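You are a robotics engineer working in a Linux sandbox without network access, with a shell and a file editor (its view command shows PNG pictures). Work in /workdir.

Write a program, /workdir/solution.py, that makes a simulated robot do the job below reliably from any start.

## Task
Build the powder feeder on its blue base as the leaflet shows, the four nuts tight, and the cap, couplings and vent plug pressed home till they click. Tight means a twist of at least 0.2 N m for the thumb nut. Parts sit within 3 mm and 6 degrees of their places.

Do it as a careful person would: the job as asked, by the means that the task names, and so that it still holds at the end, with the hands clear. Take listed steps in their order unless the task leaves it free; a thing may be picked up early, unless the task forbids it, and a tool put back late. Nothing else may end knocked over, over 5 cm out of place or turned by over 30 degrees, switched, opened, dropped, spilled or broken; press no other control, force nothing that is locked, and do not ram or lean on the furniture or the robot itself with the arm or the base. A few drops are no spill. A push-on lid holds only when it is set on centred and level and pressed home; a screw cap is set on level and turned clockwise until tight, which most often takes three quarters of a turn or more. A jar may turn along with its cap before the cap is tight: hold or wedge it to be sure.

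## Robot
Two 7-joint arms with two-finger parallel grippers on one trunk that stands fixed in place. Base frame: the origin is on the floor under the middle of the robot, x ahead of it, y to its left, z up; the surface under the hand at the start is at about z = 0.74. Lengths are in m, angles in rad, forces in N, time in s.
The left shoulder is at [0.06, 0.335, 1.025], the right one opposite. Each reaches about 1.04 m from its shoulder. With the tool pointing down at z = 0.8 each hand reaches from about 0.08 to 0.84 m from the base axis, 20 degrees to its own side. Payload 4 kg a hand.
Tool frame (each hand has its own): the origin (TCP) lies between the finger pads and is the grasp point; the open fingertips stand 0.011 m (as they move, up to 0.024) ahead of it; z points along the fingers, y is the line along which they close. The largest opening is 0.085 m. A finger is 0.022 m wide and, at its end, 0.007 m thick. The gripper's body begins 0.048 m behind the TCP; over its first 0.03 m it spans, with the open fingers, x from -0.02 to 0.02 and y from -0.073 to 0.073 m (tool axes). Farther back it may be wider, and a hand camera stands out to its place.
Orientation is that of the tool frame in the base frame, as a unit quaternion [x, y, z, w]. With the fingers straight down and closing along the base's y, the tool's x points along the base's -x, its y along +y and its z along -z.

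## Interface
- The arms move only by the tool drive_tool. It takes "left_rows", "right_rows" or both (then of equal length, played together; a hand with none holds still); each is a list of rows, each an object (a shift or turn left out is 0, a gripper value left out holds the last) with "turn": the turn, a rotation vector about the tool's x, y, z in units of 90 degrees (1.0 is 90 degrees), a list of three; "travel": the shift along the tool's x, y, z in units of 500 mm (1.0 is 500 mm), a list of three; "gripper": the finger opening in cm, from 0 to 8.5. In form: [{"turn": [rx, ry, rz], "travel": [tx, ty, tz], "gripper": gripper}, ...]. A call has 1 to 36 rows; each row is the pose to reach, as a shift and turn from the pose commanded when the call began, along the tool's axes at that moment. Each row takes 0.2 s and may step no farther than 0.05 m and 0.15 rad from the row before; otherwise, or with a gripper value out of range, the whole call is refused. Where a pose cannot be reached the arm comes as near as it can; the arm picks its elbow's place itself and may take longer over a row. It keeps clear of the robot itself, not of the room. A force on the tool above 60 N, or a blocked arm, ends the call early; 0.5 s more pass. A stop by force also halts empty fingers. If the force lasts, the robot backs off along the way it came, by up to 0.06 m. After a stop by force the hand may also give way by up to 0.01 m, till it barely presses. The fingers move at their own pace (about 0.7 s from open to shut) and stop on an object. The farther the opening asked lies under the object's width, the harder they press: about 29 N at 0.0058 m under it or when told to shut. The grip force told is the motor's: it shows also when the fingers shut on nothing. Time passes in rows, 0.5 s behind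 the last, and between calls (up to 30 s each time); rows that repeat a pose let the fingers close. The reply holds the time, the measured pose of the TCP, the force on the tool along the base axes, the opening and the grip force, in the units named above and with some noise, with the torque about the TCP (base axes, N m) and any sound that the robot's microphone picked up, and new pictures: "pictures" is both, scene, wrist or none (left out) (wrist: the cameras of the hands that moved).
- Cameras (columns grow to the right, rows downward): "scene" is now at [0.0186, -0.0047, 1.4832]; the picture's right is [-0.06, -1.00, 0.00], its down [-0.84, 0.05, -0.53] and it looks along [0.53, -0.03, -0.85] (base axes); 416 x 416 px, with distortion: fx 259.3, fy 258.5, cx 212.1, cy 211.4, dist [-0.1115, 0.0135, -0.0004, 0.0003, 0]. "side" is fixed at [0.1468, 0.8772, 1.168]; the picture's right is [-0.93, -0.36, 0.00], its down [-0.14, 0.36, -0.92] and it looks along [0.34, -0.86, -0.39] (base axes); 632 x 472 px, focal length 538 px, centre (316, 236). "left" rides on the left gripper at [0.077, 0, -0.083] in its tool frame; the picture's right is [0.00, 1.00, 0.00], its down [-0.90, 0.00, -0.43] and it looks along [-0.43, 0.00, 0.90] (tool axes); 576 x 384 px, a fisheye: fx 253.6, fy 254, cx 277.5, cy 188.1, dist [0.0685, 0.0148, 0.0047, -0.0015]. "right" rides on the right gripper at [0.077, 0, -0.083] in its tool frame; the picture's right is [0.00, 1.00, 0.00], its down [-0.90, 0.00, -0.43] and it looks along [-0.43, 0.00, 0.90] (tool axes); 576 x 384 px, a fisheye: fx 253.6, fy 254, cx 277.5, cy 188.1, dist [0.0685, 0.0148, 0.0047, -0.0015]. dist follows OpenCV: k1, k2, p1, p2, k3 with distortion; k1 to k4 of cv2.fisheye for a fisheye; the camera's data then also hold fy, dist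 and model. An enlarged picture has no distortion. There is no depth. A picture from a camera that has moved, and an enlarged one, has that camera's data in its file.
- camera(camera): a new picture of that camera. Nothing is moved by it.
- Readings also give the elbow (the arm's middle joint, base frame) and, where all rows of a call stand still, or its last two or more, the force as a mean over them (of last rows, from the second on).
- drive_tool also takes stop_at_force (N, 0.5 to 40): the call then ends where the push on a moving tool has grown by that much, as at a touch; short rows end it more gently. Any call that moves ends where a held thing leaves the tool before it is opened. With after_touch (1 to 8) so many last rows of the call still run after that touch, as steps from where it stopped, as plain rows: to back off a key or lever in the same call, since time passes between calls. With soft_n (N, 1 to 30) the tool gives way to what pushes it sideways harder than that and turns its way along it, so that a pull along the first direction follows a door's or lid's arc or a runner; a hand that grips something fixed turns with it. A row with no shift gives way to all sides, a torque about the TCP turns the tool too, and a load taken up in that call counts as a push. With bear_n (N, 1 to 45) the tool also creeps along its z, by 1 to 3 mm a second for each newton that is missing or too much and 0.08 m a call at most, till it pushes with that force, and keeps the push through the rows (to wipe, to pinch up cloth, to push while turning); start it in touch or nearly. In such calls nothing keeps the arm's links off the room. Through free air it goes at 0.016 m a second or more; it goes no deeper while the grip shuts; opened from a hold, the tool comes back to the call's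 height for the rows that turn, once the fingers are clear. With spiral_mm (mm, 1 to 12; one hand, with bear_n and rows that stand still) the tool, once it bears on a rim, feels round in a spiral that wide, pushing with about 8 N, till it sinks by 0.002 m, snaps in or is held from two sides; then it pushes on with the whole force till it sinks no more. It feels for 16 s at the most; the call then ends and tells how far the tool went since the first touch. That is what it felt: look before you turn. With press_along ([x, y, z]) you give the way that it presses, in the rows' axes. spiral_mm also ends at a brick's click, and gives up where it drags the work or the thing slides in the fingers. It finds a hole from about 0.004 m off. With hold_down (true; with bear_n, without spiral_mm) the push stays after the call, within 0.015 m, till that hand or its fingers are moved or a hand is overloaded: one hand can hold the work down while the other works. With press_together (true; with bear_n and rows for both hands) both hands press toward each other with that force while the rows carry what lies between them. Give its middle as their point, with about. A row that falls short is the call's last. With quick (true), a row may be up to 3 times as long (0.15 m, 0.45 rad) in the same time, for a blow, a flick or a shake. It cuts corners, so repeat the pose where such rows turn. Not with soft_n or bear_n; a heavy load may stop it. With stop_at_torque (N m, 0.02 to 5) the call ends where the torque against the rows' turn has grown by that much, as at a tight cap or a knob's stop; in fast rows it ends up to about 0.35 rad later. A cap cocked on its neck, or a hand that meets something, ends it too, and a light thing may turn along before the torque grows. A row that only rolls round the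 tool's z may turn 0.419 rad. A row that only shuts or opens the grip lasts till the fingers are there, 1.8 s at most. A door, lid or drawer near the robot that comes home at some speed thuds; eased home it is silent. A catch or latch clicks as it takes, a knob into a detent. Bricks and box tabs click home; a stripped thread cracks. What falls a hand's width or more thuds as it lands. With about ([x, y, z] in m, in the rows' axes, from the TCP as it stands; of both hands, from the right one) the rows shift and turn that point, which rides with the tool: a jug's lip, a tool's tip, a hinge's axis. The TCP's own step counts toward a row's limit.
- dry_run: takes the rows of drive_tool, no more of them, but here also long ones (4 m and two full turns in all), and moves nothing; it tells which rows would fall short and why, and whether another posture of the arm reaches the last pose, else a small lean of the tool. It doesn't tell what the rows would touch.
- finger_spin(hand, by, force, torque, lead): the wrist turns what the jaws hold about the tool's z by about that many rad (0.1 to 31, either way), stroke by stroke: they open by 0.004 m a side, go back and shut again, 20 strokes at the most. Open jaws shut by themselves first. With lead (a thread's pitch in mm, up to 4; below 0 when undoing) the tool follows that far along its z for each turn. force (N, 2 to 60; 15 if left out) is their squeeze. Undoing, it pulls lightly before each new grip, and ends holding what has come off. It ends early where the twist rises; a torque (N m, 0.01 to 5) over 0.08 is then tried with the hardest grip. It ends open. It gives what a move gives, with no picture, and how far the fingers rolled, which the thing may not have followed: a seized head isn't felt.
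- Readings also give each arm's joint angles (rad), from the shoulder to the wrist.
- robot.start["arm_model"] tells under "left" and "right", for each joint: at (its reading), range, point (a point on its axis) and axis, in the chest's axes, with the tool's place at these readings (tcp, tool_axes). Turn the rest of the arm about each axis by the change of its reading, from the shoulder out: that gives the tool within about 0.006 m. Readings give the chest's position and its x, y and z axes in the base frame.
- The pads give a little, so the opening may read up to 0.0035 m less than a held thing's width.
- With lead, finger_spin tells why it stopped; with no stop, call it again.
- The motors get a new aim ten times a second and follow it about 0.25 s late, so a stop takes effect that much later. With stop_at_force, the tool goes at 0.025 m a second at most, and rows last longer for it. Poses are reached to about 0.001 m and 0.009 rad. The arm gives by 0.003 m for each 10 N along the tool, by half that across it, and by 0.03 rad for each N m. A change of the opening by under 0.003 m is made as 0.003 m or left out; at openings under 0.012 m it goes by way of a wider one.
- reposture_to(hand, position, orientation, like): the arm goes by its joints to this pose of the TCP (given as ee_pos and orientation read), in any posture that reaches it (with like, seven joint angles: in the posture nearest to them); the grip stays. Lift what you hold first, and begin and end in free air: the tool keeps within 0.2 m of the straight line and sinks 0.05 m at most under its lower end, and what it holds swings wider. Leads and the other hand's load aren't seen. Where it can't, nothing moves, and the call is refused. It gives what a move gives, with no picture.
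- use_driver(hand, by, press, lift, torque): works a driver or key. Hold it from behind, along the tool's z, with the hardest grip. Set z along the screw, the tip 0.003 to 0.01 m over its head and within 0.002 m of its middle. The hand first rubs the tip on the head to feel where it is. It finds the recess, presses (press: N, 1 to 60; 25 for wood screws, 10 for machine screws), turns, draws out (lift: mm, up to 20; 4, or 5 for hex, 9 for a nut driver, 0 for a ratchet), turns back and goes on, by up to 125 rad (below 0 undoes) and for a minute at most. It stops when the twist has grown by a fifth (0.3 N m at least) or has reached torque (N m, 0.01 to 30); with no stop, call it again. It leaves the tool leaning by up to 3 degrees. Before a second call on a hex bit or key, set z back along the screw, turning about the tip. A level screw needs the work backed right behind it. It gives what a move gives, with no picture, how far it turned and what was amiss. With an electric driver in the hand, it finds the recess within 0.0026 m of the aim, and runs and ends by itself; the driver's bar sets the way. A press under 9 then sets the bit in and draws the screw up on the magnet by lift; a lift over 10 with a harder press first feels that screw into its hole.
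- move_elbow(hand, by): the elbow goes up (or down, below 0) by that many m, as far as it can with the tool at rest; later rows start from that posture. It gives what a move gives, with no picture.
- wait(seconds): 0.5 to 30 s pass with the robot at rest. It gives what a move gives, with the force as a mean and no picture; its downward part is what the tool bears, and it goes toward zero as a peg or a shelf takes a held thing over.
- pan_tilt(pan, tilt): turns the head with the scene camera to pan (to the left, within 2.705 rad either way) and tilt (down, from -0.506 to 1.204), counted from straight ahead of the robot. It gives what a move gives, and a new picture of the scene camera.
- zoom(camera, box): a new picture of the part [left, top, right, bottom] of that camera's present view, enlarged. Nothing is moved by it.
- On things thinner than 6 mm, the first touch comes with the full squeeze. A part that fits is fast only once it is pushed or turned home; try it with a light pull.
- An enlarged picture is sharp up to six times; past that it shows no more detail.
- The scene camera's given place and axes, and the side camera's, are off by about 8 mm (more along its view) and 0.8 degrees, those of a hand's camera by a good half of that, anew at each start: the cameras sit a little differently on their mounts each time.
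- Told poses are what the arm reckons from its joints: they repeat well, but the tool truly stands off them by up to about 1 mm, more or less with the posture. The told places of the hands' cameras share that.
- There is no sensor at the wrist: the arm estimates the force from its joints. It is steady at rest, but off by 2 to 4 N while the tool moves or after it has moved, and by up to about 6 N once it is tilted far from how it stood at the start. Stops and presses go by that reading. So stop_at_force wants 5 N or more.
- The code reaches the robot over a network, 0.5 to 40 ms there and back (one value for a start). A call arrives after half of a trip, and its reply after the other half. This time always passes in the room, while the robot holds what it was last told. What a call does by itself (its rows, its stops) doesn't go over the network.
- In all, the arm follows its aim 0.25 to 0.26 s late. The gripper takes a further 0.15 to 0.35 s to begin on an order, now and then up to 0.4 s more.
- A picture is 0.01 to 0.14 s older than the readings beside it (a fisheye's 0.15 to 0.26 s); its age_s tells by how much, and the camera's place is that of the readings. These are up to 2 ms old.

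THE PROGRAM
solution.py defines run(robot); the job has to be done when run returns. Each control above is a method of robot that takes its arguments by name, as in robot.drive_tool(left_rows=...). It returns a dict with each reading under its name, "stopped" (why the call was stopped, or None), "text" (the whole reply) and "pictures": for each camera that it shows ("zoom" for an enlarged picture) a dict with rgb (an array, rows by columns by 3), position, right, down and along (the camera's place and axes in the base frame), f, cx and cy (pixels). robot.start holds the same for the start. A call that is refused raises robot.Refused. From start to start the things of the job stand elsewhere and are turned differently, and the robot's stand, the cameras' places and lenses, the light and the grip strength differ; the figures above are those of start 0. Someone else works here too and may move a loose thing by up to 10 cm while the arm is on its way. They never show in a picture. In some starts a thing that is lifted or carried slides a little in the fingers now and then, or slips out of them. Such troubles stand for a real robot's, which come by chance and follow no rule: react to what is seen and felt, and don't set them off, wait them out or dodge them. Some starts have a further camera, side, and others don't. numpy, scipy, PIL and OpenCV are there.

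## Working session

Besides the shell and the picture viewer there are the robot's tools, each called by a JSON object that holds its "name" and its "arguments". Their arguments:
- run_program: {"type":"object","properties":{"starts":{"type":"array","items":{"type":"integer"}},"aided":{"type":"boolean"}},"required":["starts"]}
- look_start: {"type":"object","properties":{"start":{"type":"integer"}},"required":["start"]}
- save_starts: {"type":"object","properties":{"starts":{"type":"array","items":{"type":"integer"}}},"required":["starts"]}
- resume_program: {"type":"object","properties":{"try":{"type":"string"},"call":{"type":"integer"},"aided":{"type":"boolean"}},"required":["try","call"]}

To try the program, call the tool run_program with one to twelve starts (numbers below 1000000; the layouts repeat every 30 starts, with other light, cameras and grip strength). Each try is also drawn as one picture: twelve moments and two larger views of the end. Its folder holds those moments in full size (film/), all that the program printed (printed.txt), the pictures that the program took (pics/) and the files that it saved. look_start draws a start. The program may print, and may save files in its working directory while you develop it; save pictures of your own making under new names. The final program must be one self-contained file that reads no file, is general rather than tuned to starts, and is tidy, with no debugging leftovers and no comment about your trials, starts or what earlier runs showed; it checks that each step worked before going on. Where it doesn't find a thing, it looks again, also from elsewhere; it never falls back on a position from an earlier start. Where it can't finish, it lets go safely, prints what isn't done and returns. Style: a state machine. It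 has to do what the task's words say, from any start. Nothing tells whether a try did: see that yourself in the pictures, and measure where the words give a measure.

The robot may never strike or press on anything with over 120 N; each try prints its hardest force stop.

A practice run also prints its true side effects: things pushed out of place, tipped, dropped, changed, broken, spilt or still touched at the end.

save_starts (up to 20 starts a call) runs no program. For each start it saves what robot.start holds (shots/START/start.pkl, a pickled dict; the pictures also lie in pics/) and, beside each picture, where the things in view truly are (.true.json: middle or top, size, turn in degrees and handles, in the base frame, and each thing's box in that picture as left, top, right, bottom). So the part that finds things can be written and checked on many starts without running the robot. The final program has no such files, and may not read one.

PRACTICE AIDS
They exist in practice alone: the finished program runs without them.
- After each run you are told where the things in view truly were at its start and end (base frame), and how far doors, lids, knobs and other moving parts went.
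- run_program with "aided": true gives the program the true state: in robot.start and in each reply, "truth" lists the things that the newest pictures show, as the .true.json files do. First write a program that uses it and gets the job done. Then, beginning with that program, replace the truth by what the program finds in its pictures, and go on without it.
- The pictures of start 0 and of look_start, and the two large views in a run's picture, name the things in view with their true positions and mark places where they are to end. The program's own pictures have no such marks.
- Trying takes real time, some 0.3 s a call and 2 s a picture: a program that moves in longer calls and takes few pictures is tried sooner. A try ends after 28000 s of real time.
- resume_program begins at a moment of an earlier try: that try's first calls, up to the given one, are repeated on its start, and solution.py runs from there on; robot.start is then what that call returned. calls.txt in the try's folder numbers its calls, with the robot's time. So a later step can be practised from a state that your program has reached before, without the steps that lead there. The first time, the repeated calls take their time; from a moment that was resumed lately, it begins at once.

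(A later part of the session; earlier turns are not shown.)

```bash
cd /workdir; ls -la . src dev; wc -l src/*.py
```

```text
.:
total 104
drwxr-xr-x  8 agent agent  4096 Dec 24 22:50 .
drwxr-xr-x 22 root  root   4096 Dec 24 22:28 ..
drwxr-xr-x  3 agent agent  4096 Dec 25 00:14 dev
drwxr-xr-x  2 agent agent  4096 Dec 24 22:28 pics
drwxr-xr-x 38 agent agent  4096 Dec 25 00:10 runs
drwxr-xr-x 32 agent agent  4096 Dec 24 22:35 shots
-rw-r--r--  1 agent agent 63444 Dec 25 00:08 solution.py
drwxr-xr-x  2 agent agent  4096 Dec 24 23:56 src
drwxr-xr-x  3 agent agent  4096 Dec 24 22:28 start0

dev:
total 64
drwxr-xr-x 3 agent agent 4096 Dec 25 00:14 .
drwxr-xr-x 8 agent agent 4096 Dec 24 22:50 ..
-rw-r--r-- 1 agent agent  319 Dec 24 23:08 build.py
-rw-r--r-- 1 agent agent 5085 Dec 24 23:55 devlib.py
-rw-r--r-- 1 agent agent 7995 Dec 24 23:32 exp1.py
-rw-r--r-- 1 agent agent  948 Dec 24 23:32 exp1_run.py
-rw-r--r-- 1 agent agent 1161 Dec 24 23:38 exp2_run.py
-rw-r--r-- 1 agent agent 2183 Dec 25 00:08 exp3_run.py
-rw-r--r-- 1 agent agent 2416 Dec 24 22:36 lib0.py
-rw-r--r-- 1 agent agent  564 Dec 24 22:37 mont.py
-rw-r--r-- 1 agent agent  457 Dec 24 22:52 mount0.pkl
-rw-r--r-- 1 agent agent  742 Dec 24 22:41 ortho.py
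-rw-r--r-- 1 agent agent 2355 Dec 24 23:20 spy.py
drwxr-xr-x 2 agent agent 4096 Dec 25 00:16 worlds

src:
total 72
drwxr-xr-x 2 agent agent  4096 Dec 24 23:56 .
drwxr-xr-x 8 agent agent  4096 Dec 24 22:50 ..
-rw-r--r-- 1 agent agent 10977 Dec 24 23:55 10_geometry.py
-rw-r--r-- 1 agent agent  5999 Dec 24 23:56 20_models.py
-rw-r--r-- 1 agent agent  3287 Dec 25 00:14 25_parts.py
-rw-r--r-- 1 agent agent 14474 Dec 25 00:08 30_vision.py
-rw-r--r-- 1 agent agent 13792 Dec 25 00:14 35_search.py
-rw-r--r-- 1 agent agent  7746 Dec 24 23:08 40_arm.py
  287 src/10_geometry.py
  123 src/20_models.py
   79 src/25_parts.py
  296 src/30_vision.py
  285 src/35_search.py
  165 src/40_arm.py
 1235 total
```

```bash
cd /workdir; cat src/10_geometry.py src/20_models.py src/25_parts.py
```

```text
"""Assembles the powder feeder on its blue base.

Lengths are in mm and poses are 4x4 matrices in the robot's base frame. Parts are
found and measured by fitting their edge models to pictures of the hand cameras.
"""
import functools
import itertools
import math
from dataclasses import dataclass, field

import cv2
import numpy as np
from scipy import ndimage
from scipy.spatial.transform import Rotation

# ---------------------------------------------------------------------------
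# Geometry
# ---------------------------------------------------------------------------

X, Y, Z = np.eye(3)
DEG = math.pi / 180


def unit(v):
    v = np.asarray(v, float)
    return v / (np.linalg.norm(v, axis=-1, keepdims=True) + 1e-12)


def frame(position=(0, 0, 0), axes=None):
    pose = np.eye(4)
    pose[:3, 3] = position
    if axes is not None:
        pose[:3, :3] = axes
    return pose


def shift(x=0.0, y=0.0, z=0.0):
    return frame((x, y, z))


def turn(vector):
    return frame(axes=cv2.Rodrigues(np.asarray(vector, float))[0])


def turn_z(angle):
    return turn(Z * angle)


def turn_y(angle):
    return turn(Y * angle)


def rotvec(pose):
    return Rotation.from_matrix(pose[:3, :3]).as_rotvec()


def twist(six):
    """The pose of a shift (first three numbers) and a rotation vector (last three)."""
    return frame(six[:3]) @ turn(six[3:6])


def inverse(pose):
    back = pose[:3, :3].T
    return frame(-back @ pose[:3, 3], back)


def apply(pose, points):
    return np.asarray(points, float) @ pose[:3, :3].T + pose[:3, 3]


def place(pose):
    return pose[:3, 3].copy()


def heading(pose):
    return math.atan2(pose[1, 0], pose[0, 0])


def bearing(angle):
    return np.array([math.cos(angle), math.sin(angle), 0.0])


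def wrap(angle, period=2 * math.pi):
    return (angle + period / 2) % period - period / 2


def angle_between(a, b):
    return math.acos(float(np.clip(unit(a) @ unit(b), -1, 1)))


def swing(a, b):
    """The shortest turn that takes direction a to direction b."""
    return turn(unit(np.cross(a, b)) * angle_between(a, b))


def level(position, yaw=0.0):
    return frame(position) @ turn_z(yaw)


# ---------------------------------------------------------------------------
# Solids and their edges
# ---------------------------------------------------------------------------


def circle(centre, radius, step, fewest=24):
    count = int(np.clip(2 * math.pi * radius / step, fewest, 200))
    a = (np.arange(count) + 0.5) * 2 * math.pi / count
    cos, sin, zero = np.cos(a), np.sin(a), np.zeros(count)
    return centre + radius * np.stack([cos, sin, zero], 1), np.stack([-sin, cos, zero], 1)


def segment(a, b, step):
    length = np.linalg.norm(b - a)
    count = int(np.clip(length / step, 1, 60))
    t = (np.arange(count)[:, None] + 0.75) / (count + 0.5)
    return a + t * (b - a), np.tile((b - a) / length, (count, 1))


class Lathe:
    """A solid of revolution. Its (radius, height) profile runs upward on the outside."""

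    def __init__(self, profile, paint, at=(0, 0, 0), axes=None, clear=False):
        self.profile = np.array(profile, float)
        self.paint, self.clear = paint, clear
        self.pose = frame(at, axes)
        self.back = inverse(self.pose)
        self.faces = [(a, b) for a, b in zip(self.profile, np.roll(self.profile, -1, 0))
                      if a[0] > 0 or b[0] > 0]

    def edges(self, eye, step):
        eye = apply(self.back, eye)
        found = [circle(Z * z, r, step) for r, z in self.profile if r > 0]
        for (r0, z0), (r1, z1) in self.faces:
            if z1 - z0 < 2:
                continue
            cos = (r0 + (r1 - r0) / (z1 - z0) * (eye[2] - z0)) / (math.hypot(*eye[:2]) + 1e-9)
            if abs(cos) < 0.97:
                for side in (-1, 1):
                    out = bearing(math.atan2(eye[1], eye[0]) + side * math.acos(cos))
                    found.append(segment((r0 + 0.02) * out + z0 * Z, (r1 + 0.02) * out + z1 * Z, step))
        return [(apply(self.pose, p), t @ self.pose[:3, :3].T) for p, t in found]

    def surface(self, step):
        rings = [circle(Z * z, r, step, fewest=3)[0] for a, b in self.faces
                 for r, z in np.linspace(a, b, math.ceil(np.linalg.norm(b - a) / step), endpoint=False)]
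        return apply(self.pose, np.vstack(rings))

    def hit(self, eye, rays):
        """How many ray lengths from the eye each ray first meets the solid."""
        eye, rays = apply(self.back, eye), rays @ self.back[:3, :3].T
        first = np.full(len(rays), np.inf)
        flat = rays[:, 0] ** 2 + rays[:, 1] ** 2
        mixed = rays[:, :2] @ eye[:2]
        off = eye[:2] @ eye[:2]
        with np.errstate(all="ignore"):
            for (r0, z0), (r1, z1) in self.faces:
                if z0 == z1:
                    t = (z0 - eye[2]) / rays[:, 2]
                    square = off + 2 * t * mixed + t * t * flat
                    inside = (square >= min(r0, r1) ** 2) & (square <= max(r0, r1) ** 2)
                    first = np.where(inside & (t > 0) & (t < first), t, first)
                    continue
                slope = (r1 - r0) / (z1 - z0)
                r, growth = r0 + slope * (eye[2] - z0), slope * rays[:, 2]
                a, b = flat - growth ** 2, mixed - r * growth
                root = np.sqrt(b * b - a * (off - r * r))
                for t in ((-b - root) / a, (-b + root) / a):
                    z = eye[2] + t * rays[:, 2]
                    inside = (z >= min(z0, z1)) & (z <= max(z0, z1))
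                    first = np.where(inside & (t > 0) & (t < first), t, first)
        return first

    def distance(self, points):
        """Distance of points from the solid, below 0 inside it."""
        p = apply(self.back, points)
        q = np.stack([np.hypot(p[:, 0], p[:, 1]), p[:, 2]], 1)
        nearest = np.full(len(q), np.inf)
        inside = np.zeros(len(q), bool)
        for a, b in self.faces:
            t = np.clip((q - a) @ (b - a) / ((b - a) @ (b - a)), 0, 1)
            nearest = np.minimum(nearest, np.linalg.norm(q - a - t[:, None] * (b - a), axis=1))
            if a[1] != b[1]:
                r = a[0] + (q[:, 1] - a[1]) * (b[0] - a[0]) / (b[1] - a[1])
                inside ^= ((a[1] > q[:, 1]) != (b[1] > q[:, 1])) & (q[:, 0] < r)
        return np.where(inside, -nearest, nearest)


class Block:
    """A box with x, y and z ranges; its edges are rounded by the given radius."""

    clear = False

    def __init__(self, x, y, z, paint, rounding=0.0):
        self.low, self.high = np.array([x, y, z], float).T
        self.paint, self.rounding = paint, rounding

    def edges(self, eye, step):
        found = []
        for along in range(3):
            i, j = (along + 1) % 3, (along + 2) % 3
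            for si, sj in itertools.product((-1, 1), repeat=2):
                a = self.low + self.rounding
                a[i] = (self.high if si > 0 else self.low)[i] - si * self.rounding
                a[j] = (self.high if sj > 0 else self.low)[j] - sj * self.rounding
                toward = np.array([si * (eye - a)[i], sj * (eye - a)[j]])
                if toward.max() <= 0:
                    continue
                normal = unit([1, 1] if toward.min() > 0 else np.abs(toward[::-1]))
                a[i] += si * normal[0] * self.rounding
                a[j] += sj * normal[1] * self.rounding
                b = a.copy()
                b[along] = self.high[along] - self.rounding
                found.append(segment(a, b, step))
        return found

    def surface(self, step):
        ticks = [np.linspace(a, b, math.ceil((b - a) / step) + 1) for a, b in zip(self.low, self.high)]
        points = np.stack(np.meshgrid(*ticks), -1).reshape(-1, 3)
        return points[self.distance(points) > -0.01]

    def hit(self, eye, rays):
        with np.errstate(all="ignore"):
            a = (self.low + self.rounding - eye) / rays
            b = (self.high - self.rounding - eye) / rays
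        enter, leave = np.minimum(a, b).max(1), np.maximum(a, b).min(1)
        return np.where((enter < leave) & (enter > 0), enter, np.inf)

    def distance(self, points):
        out = np.maximum(self.low - points, points - self.high)
        return np.linalg.norm(np.maximum(out, 0), axis=1) + np.minimum(out.max(1), 0)


class Model:
    """A rigid thing: solids, and the circles (x, y, z, r) and rectangles on their tops."""

    def __init__(self, solids, circles=(), slots=()):
        self.solids, self.circles, self.slots = solids, circles, slots
        self.corners = np.vstack([p for s in solids for side in (-1, 1)
                                  for p, _ in s.edges(side * np.full(3, 1e4), 2.0)])
        self.low, self.high = self.corners.min(0), self.corners.max(0)
        self.middle = (self.low + self.high) / 2
        self.radius = np.linalg.norm(self.corners - self.middle, axis=1).max()

    def skin(self):
        """Points all over the surface, and the paint at each."""
        step = np.clip(self.radius / 10, 2.5, 6)
        patches = [solid.surface(step) for solid in self.solids]
        paints = np.repeat([solid.paint for solid in self.solids], [len(patch) for patch in patches])
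        return np.vstack(patches), paints

    def edges(self, eye, step):
        """Points on the edges, their directions and the number of the edge of each."""
        found = [edge for solid in self.solids for edge in solid.edges(eye, step)]
        found += [circle(np.array(c[:3], float), c[3], step) for c in self.circles]
        for x, y, z, width, length in self.slots:
            corners = np.array([x, y, z]) + np.array(
                [[-1, -1, 0], [1, -1, 0], [1, 1, 0], [-1, 1, 0]]) * [width / 2, length / 2, 0]
            found += [segment(a, b, step) for a, b in zip(corners, np.roll(corners, -1, 0))]
        numbers = np.concatenate([np.full(len(p), k) for k, (p, _) in enumerate(found)])
        return np.vstack([p for p, _ in found]), np.vstack([t for _, t in found]), numbers

    def hit(self, eye, rays):
        first = np.full(len(rays), np.inf)
        for solid in self.solids:
            if not solid.clear:
                first = np.minimum(first, solid.hit(eye, rays))
        return first

    def distance(self, points):
        return np.min([solid.distance(points) for solid in self.solids], axis=0)


def hidden(eye, points, things):
    """Which points the things, (model, pose) pairs, hide from the eye."""
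    rays = points - eye
    length = np.linalg.norm(rays, axis=1)
    covered = np.zeros(len(points), bool)
    for model, pose in things:
        to_middle = apply(pose, model.middle) - eye
        along = rays @ to_middle / length
        near = ~covered & (to_middle @ to_middle - along ** 2 < model.radius ** 2)
        if near.any():
            back = inverse(pose)
            first = model.hit(apply(back, eye), rays[near] @ back[:3, :3].T)
            covered[near] = (1 - first) * length[near] > 0.25
    return covered


# ---------------------------------------------------------------------------
# The feeder, its parts and the hand
# ---------------------------------------------------------------------------

TABLE_Z = 740.0
CORNERS = [(-54, -54), (54, 54), (54, -54), (-54, 54)]
STUD_TOP = 107.0


def lathe(paint, *profile, **options):
    return Model([Lathe(profile, paint, **options)])


BASE = Model([
    Block((-72, 72), (-72, 72), (0, 30), "blue", rounding=3.0),
    Lathe([(0, 30), (52, 30), (52, 33), (50, 35), (0, 35)], "metal"),
    Lathe([(0, 35), (7, 35), (7, 43), (0, 43)], "metal"),
    Block((-4.8, 4.8), (-4.8, 4.8), (43, 61.6), "metal"),
    Lathe([(0, 63), (3, 63), (3, 71.5), (2, 73), (0, 73)], "metal"),
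    Lathe([(0, 70), (12.8, 70), (12.8, 106.3), (0, 106.3)], "black",
          at=(0, 0, 15.7), axes=turn_y(90 * DEG)[:3, :3]),
    *[Lathe([(0, 30), (3.95, 30), (3.95, 106), (3, STUD_TOP), (0, STUD_TOP)], "metal", at=(x, y, 0))
      for x, y in CORNERS]])

RACK_TOP = 23.5
RACK = Model([Block((-55, 55), (-115, 115), (0, RACK_TOP), "slate")],
             circles=[(-32, -68, RACK_TOP, 4.3), (-32, -14, RACK_TOP, 4.3), (-32, 40, RACK_TOP, 4.3),
                      (22, 78, RACK_TOP, 12.4), (22, 14, RACK_TOP, 5.6)],
             slots=[(22, -38, RACK_TOP, 22, 16), (22, -92, RACK_TOP, 22, 16)])

LEAFLET_WIDTH, LEAFLET_LEAN = 415.0, 35 * DEG
LEAFLET = Model([Block((0, 120), (-LEAFLET_WIDTH / 2, LEAFLET_WIDTH / 2), (0, 297), "white")])

GLIDE_RING = lathe("white", (7.5, 0), (22, 0), (22, 9.3), (21.3, 10), (8.2, 10), (7.5, 9.3))
DISC = Model([Lathe([(0, 0), (46, 0), (46, 6), (13.5, 6), (13.5, 18.3), (12.8, 19), (0, 19)], "metal")],
             circles=[(0, 0, 6, 33), (0, 0, 6, 39)], slots=[(0, 0, 19, 10.5, 10.5)])
CAP = lathe("red", (3, 0), (9, 0), (9, 12.9), (7.5, 14.4), (0, 14.4), (0, 10), (3, 10))
CHAMBER_RING = lathe("clear", (52.6, 0), (57.5, 0), (57.5, 52), (52.6, 52), clear=True)
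COVER = Model([Block((-68, 68), (-68, 68), (0, 10), "metal"),
               Lathe([(12.4, 9.9), (20, 9.9), (20, 31.5), (19.5, 32), (13.9, 32), (12.4, 30.5)], "metal",
                     at=(0, 30, 0))],
              circles=[(x, y, 10, 4.6) for x, y in CORNERS]
              + [(x, -44, 10, r) for x in (-17, 17) for r in (4.3, 5.45, 10.8)],
              slots=[(x, -4, 10, 15.9, 21.9) for x in (-36, 36)])
NUT = lathe("brass", (4.3, 0), (8, 0), (8, 3), (13.8, 3), (13.8, 15), (4.3, 15))
FUNNEL = lathe("metal", (5.6, 0), (11, 0), (12, 1), (12, 18), (19, 18), (29, 41), (29, 55.5), (28.5, 56),
               (26.5, 56), (25.5, 55), (25.5, 46), (21, 46), (5.6, 17.5))
STIRRER = lathe("brass", (0, 0), (4.2, 0), (5.2, 1), (5.2, 16), (13, 28), (6, 36), (6, 72), (5, 73), (0, 73))
SIGHT_TUBE = lathe("clear", (21, 0), (25, 0), (25, 56), (21, 56), clear=True)
SIEVE = lathe("orange", (0, 0), (19.5, 0), (20.5, 1), (20.5, 10), (26, 10), (26, 19.5), (25.5, 20),
              (18, 20), (17, 19), (17, 2), (0, 2))
LID = lathe("blue", (4.3, 0), (15.5, 0), (16.5, 1), (16.5, 8), (27.8, 8), (27.8, 19.2), (27, 20),
            (5.3, 20), (4.3, 19))
VENT_PLUG = lathe("black", (0, 0), (2.7, 0), (3.9, 1.8), (3.9, 9), (9, 9), (9, 20), (6, 23), (0, 23))


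def shoe(paint):
    return Model([Block((-7.5, 7.5), (-10.5, 10.5), (0, 43), paint, rounding=0.8),
                  Block((-11, 11), (-14, 14), (41, 55), paint, rounding=1.2)])


def coupling(paint):
    return Model([Lathe([(0, 0), (2.8, 0), (3.9, 1.5), (3.9, 9), (0, 9)], "brass"),
                  Lathe([(0, 9), (8, 9), (8, 23.1), (7, 24.1), (6, 24.1), (6, 27.1), (7.45, 27.1),
                         (7.45, 30.1), (0, 30.1)], paint)])


PAD_LENGTH, PAD_WIDTH, PAD_THICKNESS, PAD_CORNER = 37.0, 22.0, 6.65, 4.5
WIDEST = 85.0
WRIST_BEHIND = 309.5


def fingertip(opening):
    """How far the fingertips stand ahead of the tool's origin."""
    return math.sqrt(57.15 ** 2 - (opening / 2 - 5.8) ** 2) - 32.8


def hand_model(opening):
    """The hand and wrist in the tool's frame; the first two solids are the pads."""
    tip, half = fingertip(opening), opening / 2

    def pair(width, inner, outer, back, front):
        return [Block((-width / 2, width / 2), sorted((side * (half + inner), side * (half + outer))),
                      (tip - back, tip - front), "black") for side in (-1, 1)]

    return Model([*pair(PAD_WIDTH, 0, PAD_THICKNESS, PAD_LENGTH, 0),
                  *pair(16, PAD_THICKNESS, 13.5, 40, 6),
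                  *pair(36, 0.5, 31, 60, 38),
                  Block((-20, 20), (-73, 73), (-95, min(tip - 54, -44)), "black"),
                  Block((63, 99), (-16, 16), (-114, -79), "black"),
                  Block((36, 70), (-8, 8), (-124, -100), "black"),
                  Block((-56, -30), (-20, 20), (-118, -78), "black"),
                  Block((30, 76), (-48, 48), (-162, -136), "white"),
                  Lathe([(0, -WRIST_BEHIND - 45), (50, -WRIST_BEHIND - 45), (50, -230), (39, -190),
                         (39, -92), (0, -92)], "white")])


def finger_shadow(opening):
    """What the fingers hide from the hand's camera."""
    return Model(hand_model(opening).solids[:6])


class PadEdges:
    """The edges of the two pads that the hand's camera sees best."""

    clear = True

    def __init__(self, opening):
        tip, x = fingertip(opening), PAD_WIDTH / 2
        back, front = tip - PAD_LENGTH, tip - PAD_CORNER - 0.5
        self.lines = []
        for side in (-1, 1):
            inner, outer = side * opening / 2, side * (opening / 2 + PAD_THICKNESS)
            self.lines += [((x, inner, back), (x, inner, front)), ((x, outer, back), (x, outer, front)),
                           ((x, inner, back), (x, outer, back)),
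                           ((x - 1.1, inner, tip - 1.4), (x - 1.1, outer, tip - 1.4)),
                           ((-x, inner, back + 12), (-x, inner, front)),
                           ((5 - x, inner, tip), (x - 5, inner, tip))]

    def edges(self, eye, step):
        return [segment(np.array(a), np.array(b), step) for a, b in self.lines]


# ---------------------------------------------------------------------------
# How the parts rest and how they are held
# ---------------------------------------------------------------------------


@dataclass(frozen=True)
class Grip:
    """A line along which the fingers may close on a part.

    It runs along the part's y axis, turned by spin, through the point (0, offset, height).
    The fingertips stay above floor.
    """

    width: float
    height: float
    floor: float
    offset: float = 0.0
    spin: float = 0.0


def all_round(width, height, floor, offset=0.0):
    return tuple(Grip(width, height, floor, offset, spin * DEG) for spin in range(0, 360 if offset else 180, 15))


@dataclass(frozen=True, eq=False)
class Kind:
    """A kind of thing. It fits its place in so many turns about its axis; 0 stands for any.

    leans are the angles from upright at which it can also rest; sockets are its places in the rack.
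    """

    name: str
    model: Model
    paint: str
    turns: int = 0
    grips: tuple = ()
    leans: tuple = ()
    sockets: tuple = ()

    def rests(self):
        """Its poses on a level surface through the origin, the upright one first."""
        found = []
        for lean in (0, *self.leans):
            for spin in [grip.spin for grip in self.grips] if lean % 180 and self.turns else (0,):
                pose = turn_y(lean * DEG) @ turn_z(-spin)
                found.append(frame(-apply(pose, self.model.middle) * [1, 1, 0]
                                   - Z * apply(pose, self.model.corners)[:, 2].min()) @ pose)
        return found


def rack_socket(x, y, depth):
    return shift(x, y, RACK_TOP - depth)


STEM_SOCKETS = tuple(rack_socket(-32, y, 9) for y in (-68, -14, 40))
SHOE_GRIPS = (Grip(28, 48.5, 43), Grip(22, 48.5, 43, spin=90 * DEG))

KINDS = {kind.name: kind for kind in [
    Kind("rack", RACK, "slate", 1),
    Kind("base", BASE, "blue", 1),
    Kind("cover", COVER, "metal", 1, (Grip(40, 22, 12, offset=30),)),
    Kind("disc", DISC, "metal", 4, all_round(27, 13, 7.5)),
    Kind("chamber ring", CHAMBER_RING, "clear", 0, all_round(5.4, 40, 28, offset=55.1)),
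    Kind("lid", LID, "blue", 0, all_round(56, 14.5, 9.5), (90, 180)),
    Kind("sieve", SIEVE, "orange", 0, all_round(52, 15.5, 11.5), (90, 180)),
    Kind("funnel", FUNNEL, "metal", 0, all_round(58, 49, 40), (67, 180), (rack_socket(22, 78, 18),)),
    Kind("glide ring", GLIDE_RING, "white", 0, all_round(44, 5.5, 1.5), (90,)),
    Kind("sight tube", SIGHT_TUBE, "clear", 0, all_round(50, 43, 30), (90,)),
    Kind("white shoe", shoe("white"), "white", 2, SHOE_GRIPS, (85, 180)),
    Kind("black shoe", shoe("black"), "black", 2, SHOE_GRIPS, (85, 180)),
    Kind("stirrer", STIRRER, "brass", 0, all_round(12, 66, 58), (74, 99), (rack_socket(22, 14, 16),)),
    Kind("green coupling", coupling("green"), "green", 0, all_round(16, 19, 11.5), (90, 180), STEM_SOCKETS),
    Kind("yellow coupling", coupling("yellow"), "yellow", 0, all_round(16, 19, 11.5), (90, 180), STEM_SOCKETS),
    Kind("nut", NUT, "brass", 0, all_round(27.6, 8.5, 3), (90, 180)),
    Kind("cap", CAP, "red", 0, all_round(18, 7.5, 2), (90, 180)),
    Kind("vent plug", VENT_PLUG, "black", 0, all_round(18, 15.5, 11), (90, 180), STEM_SOCKETS)]}
```

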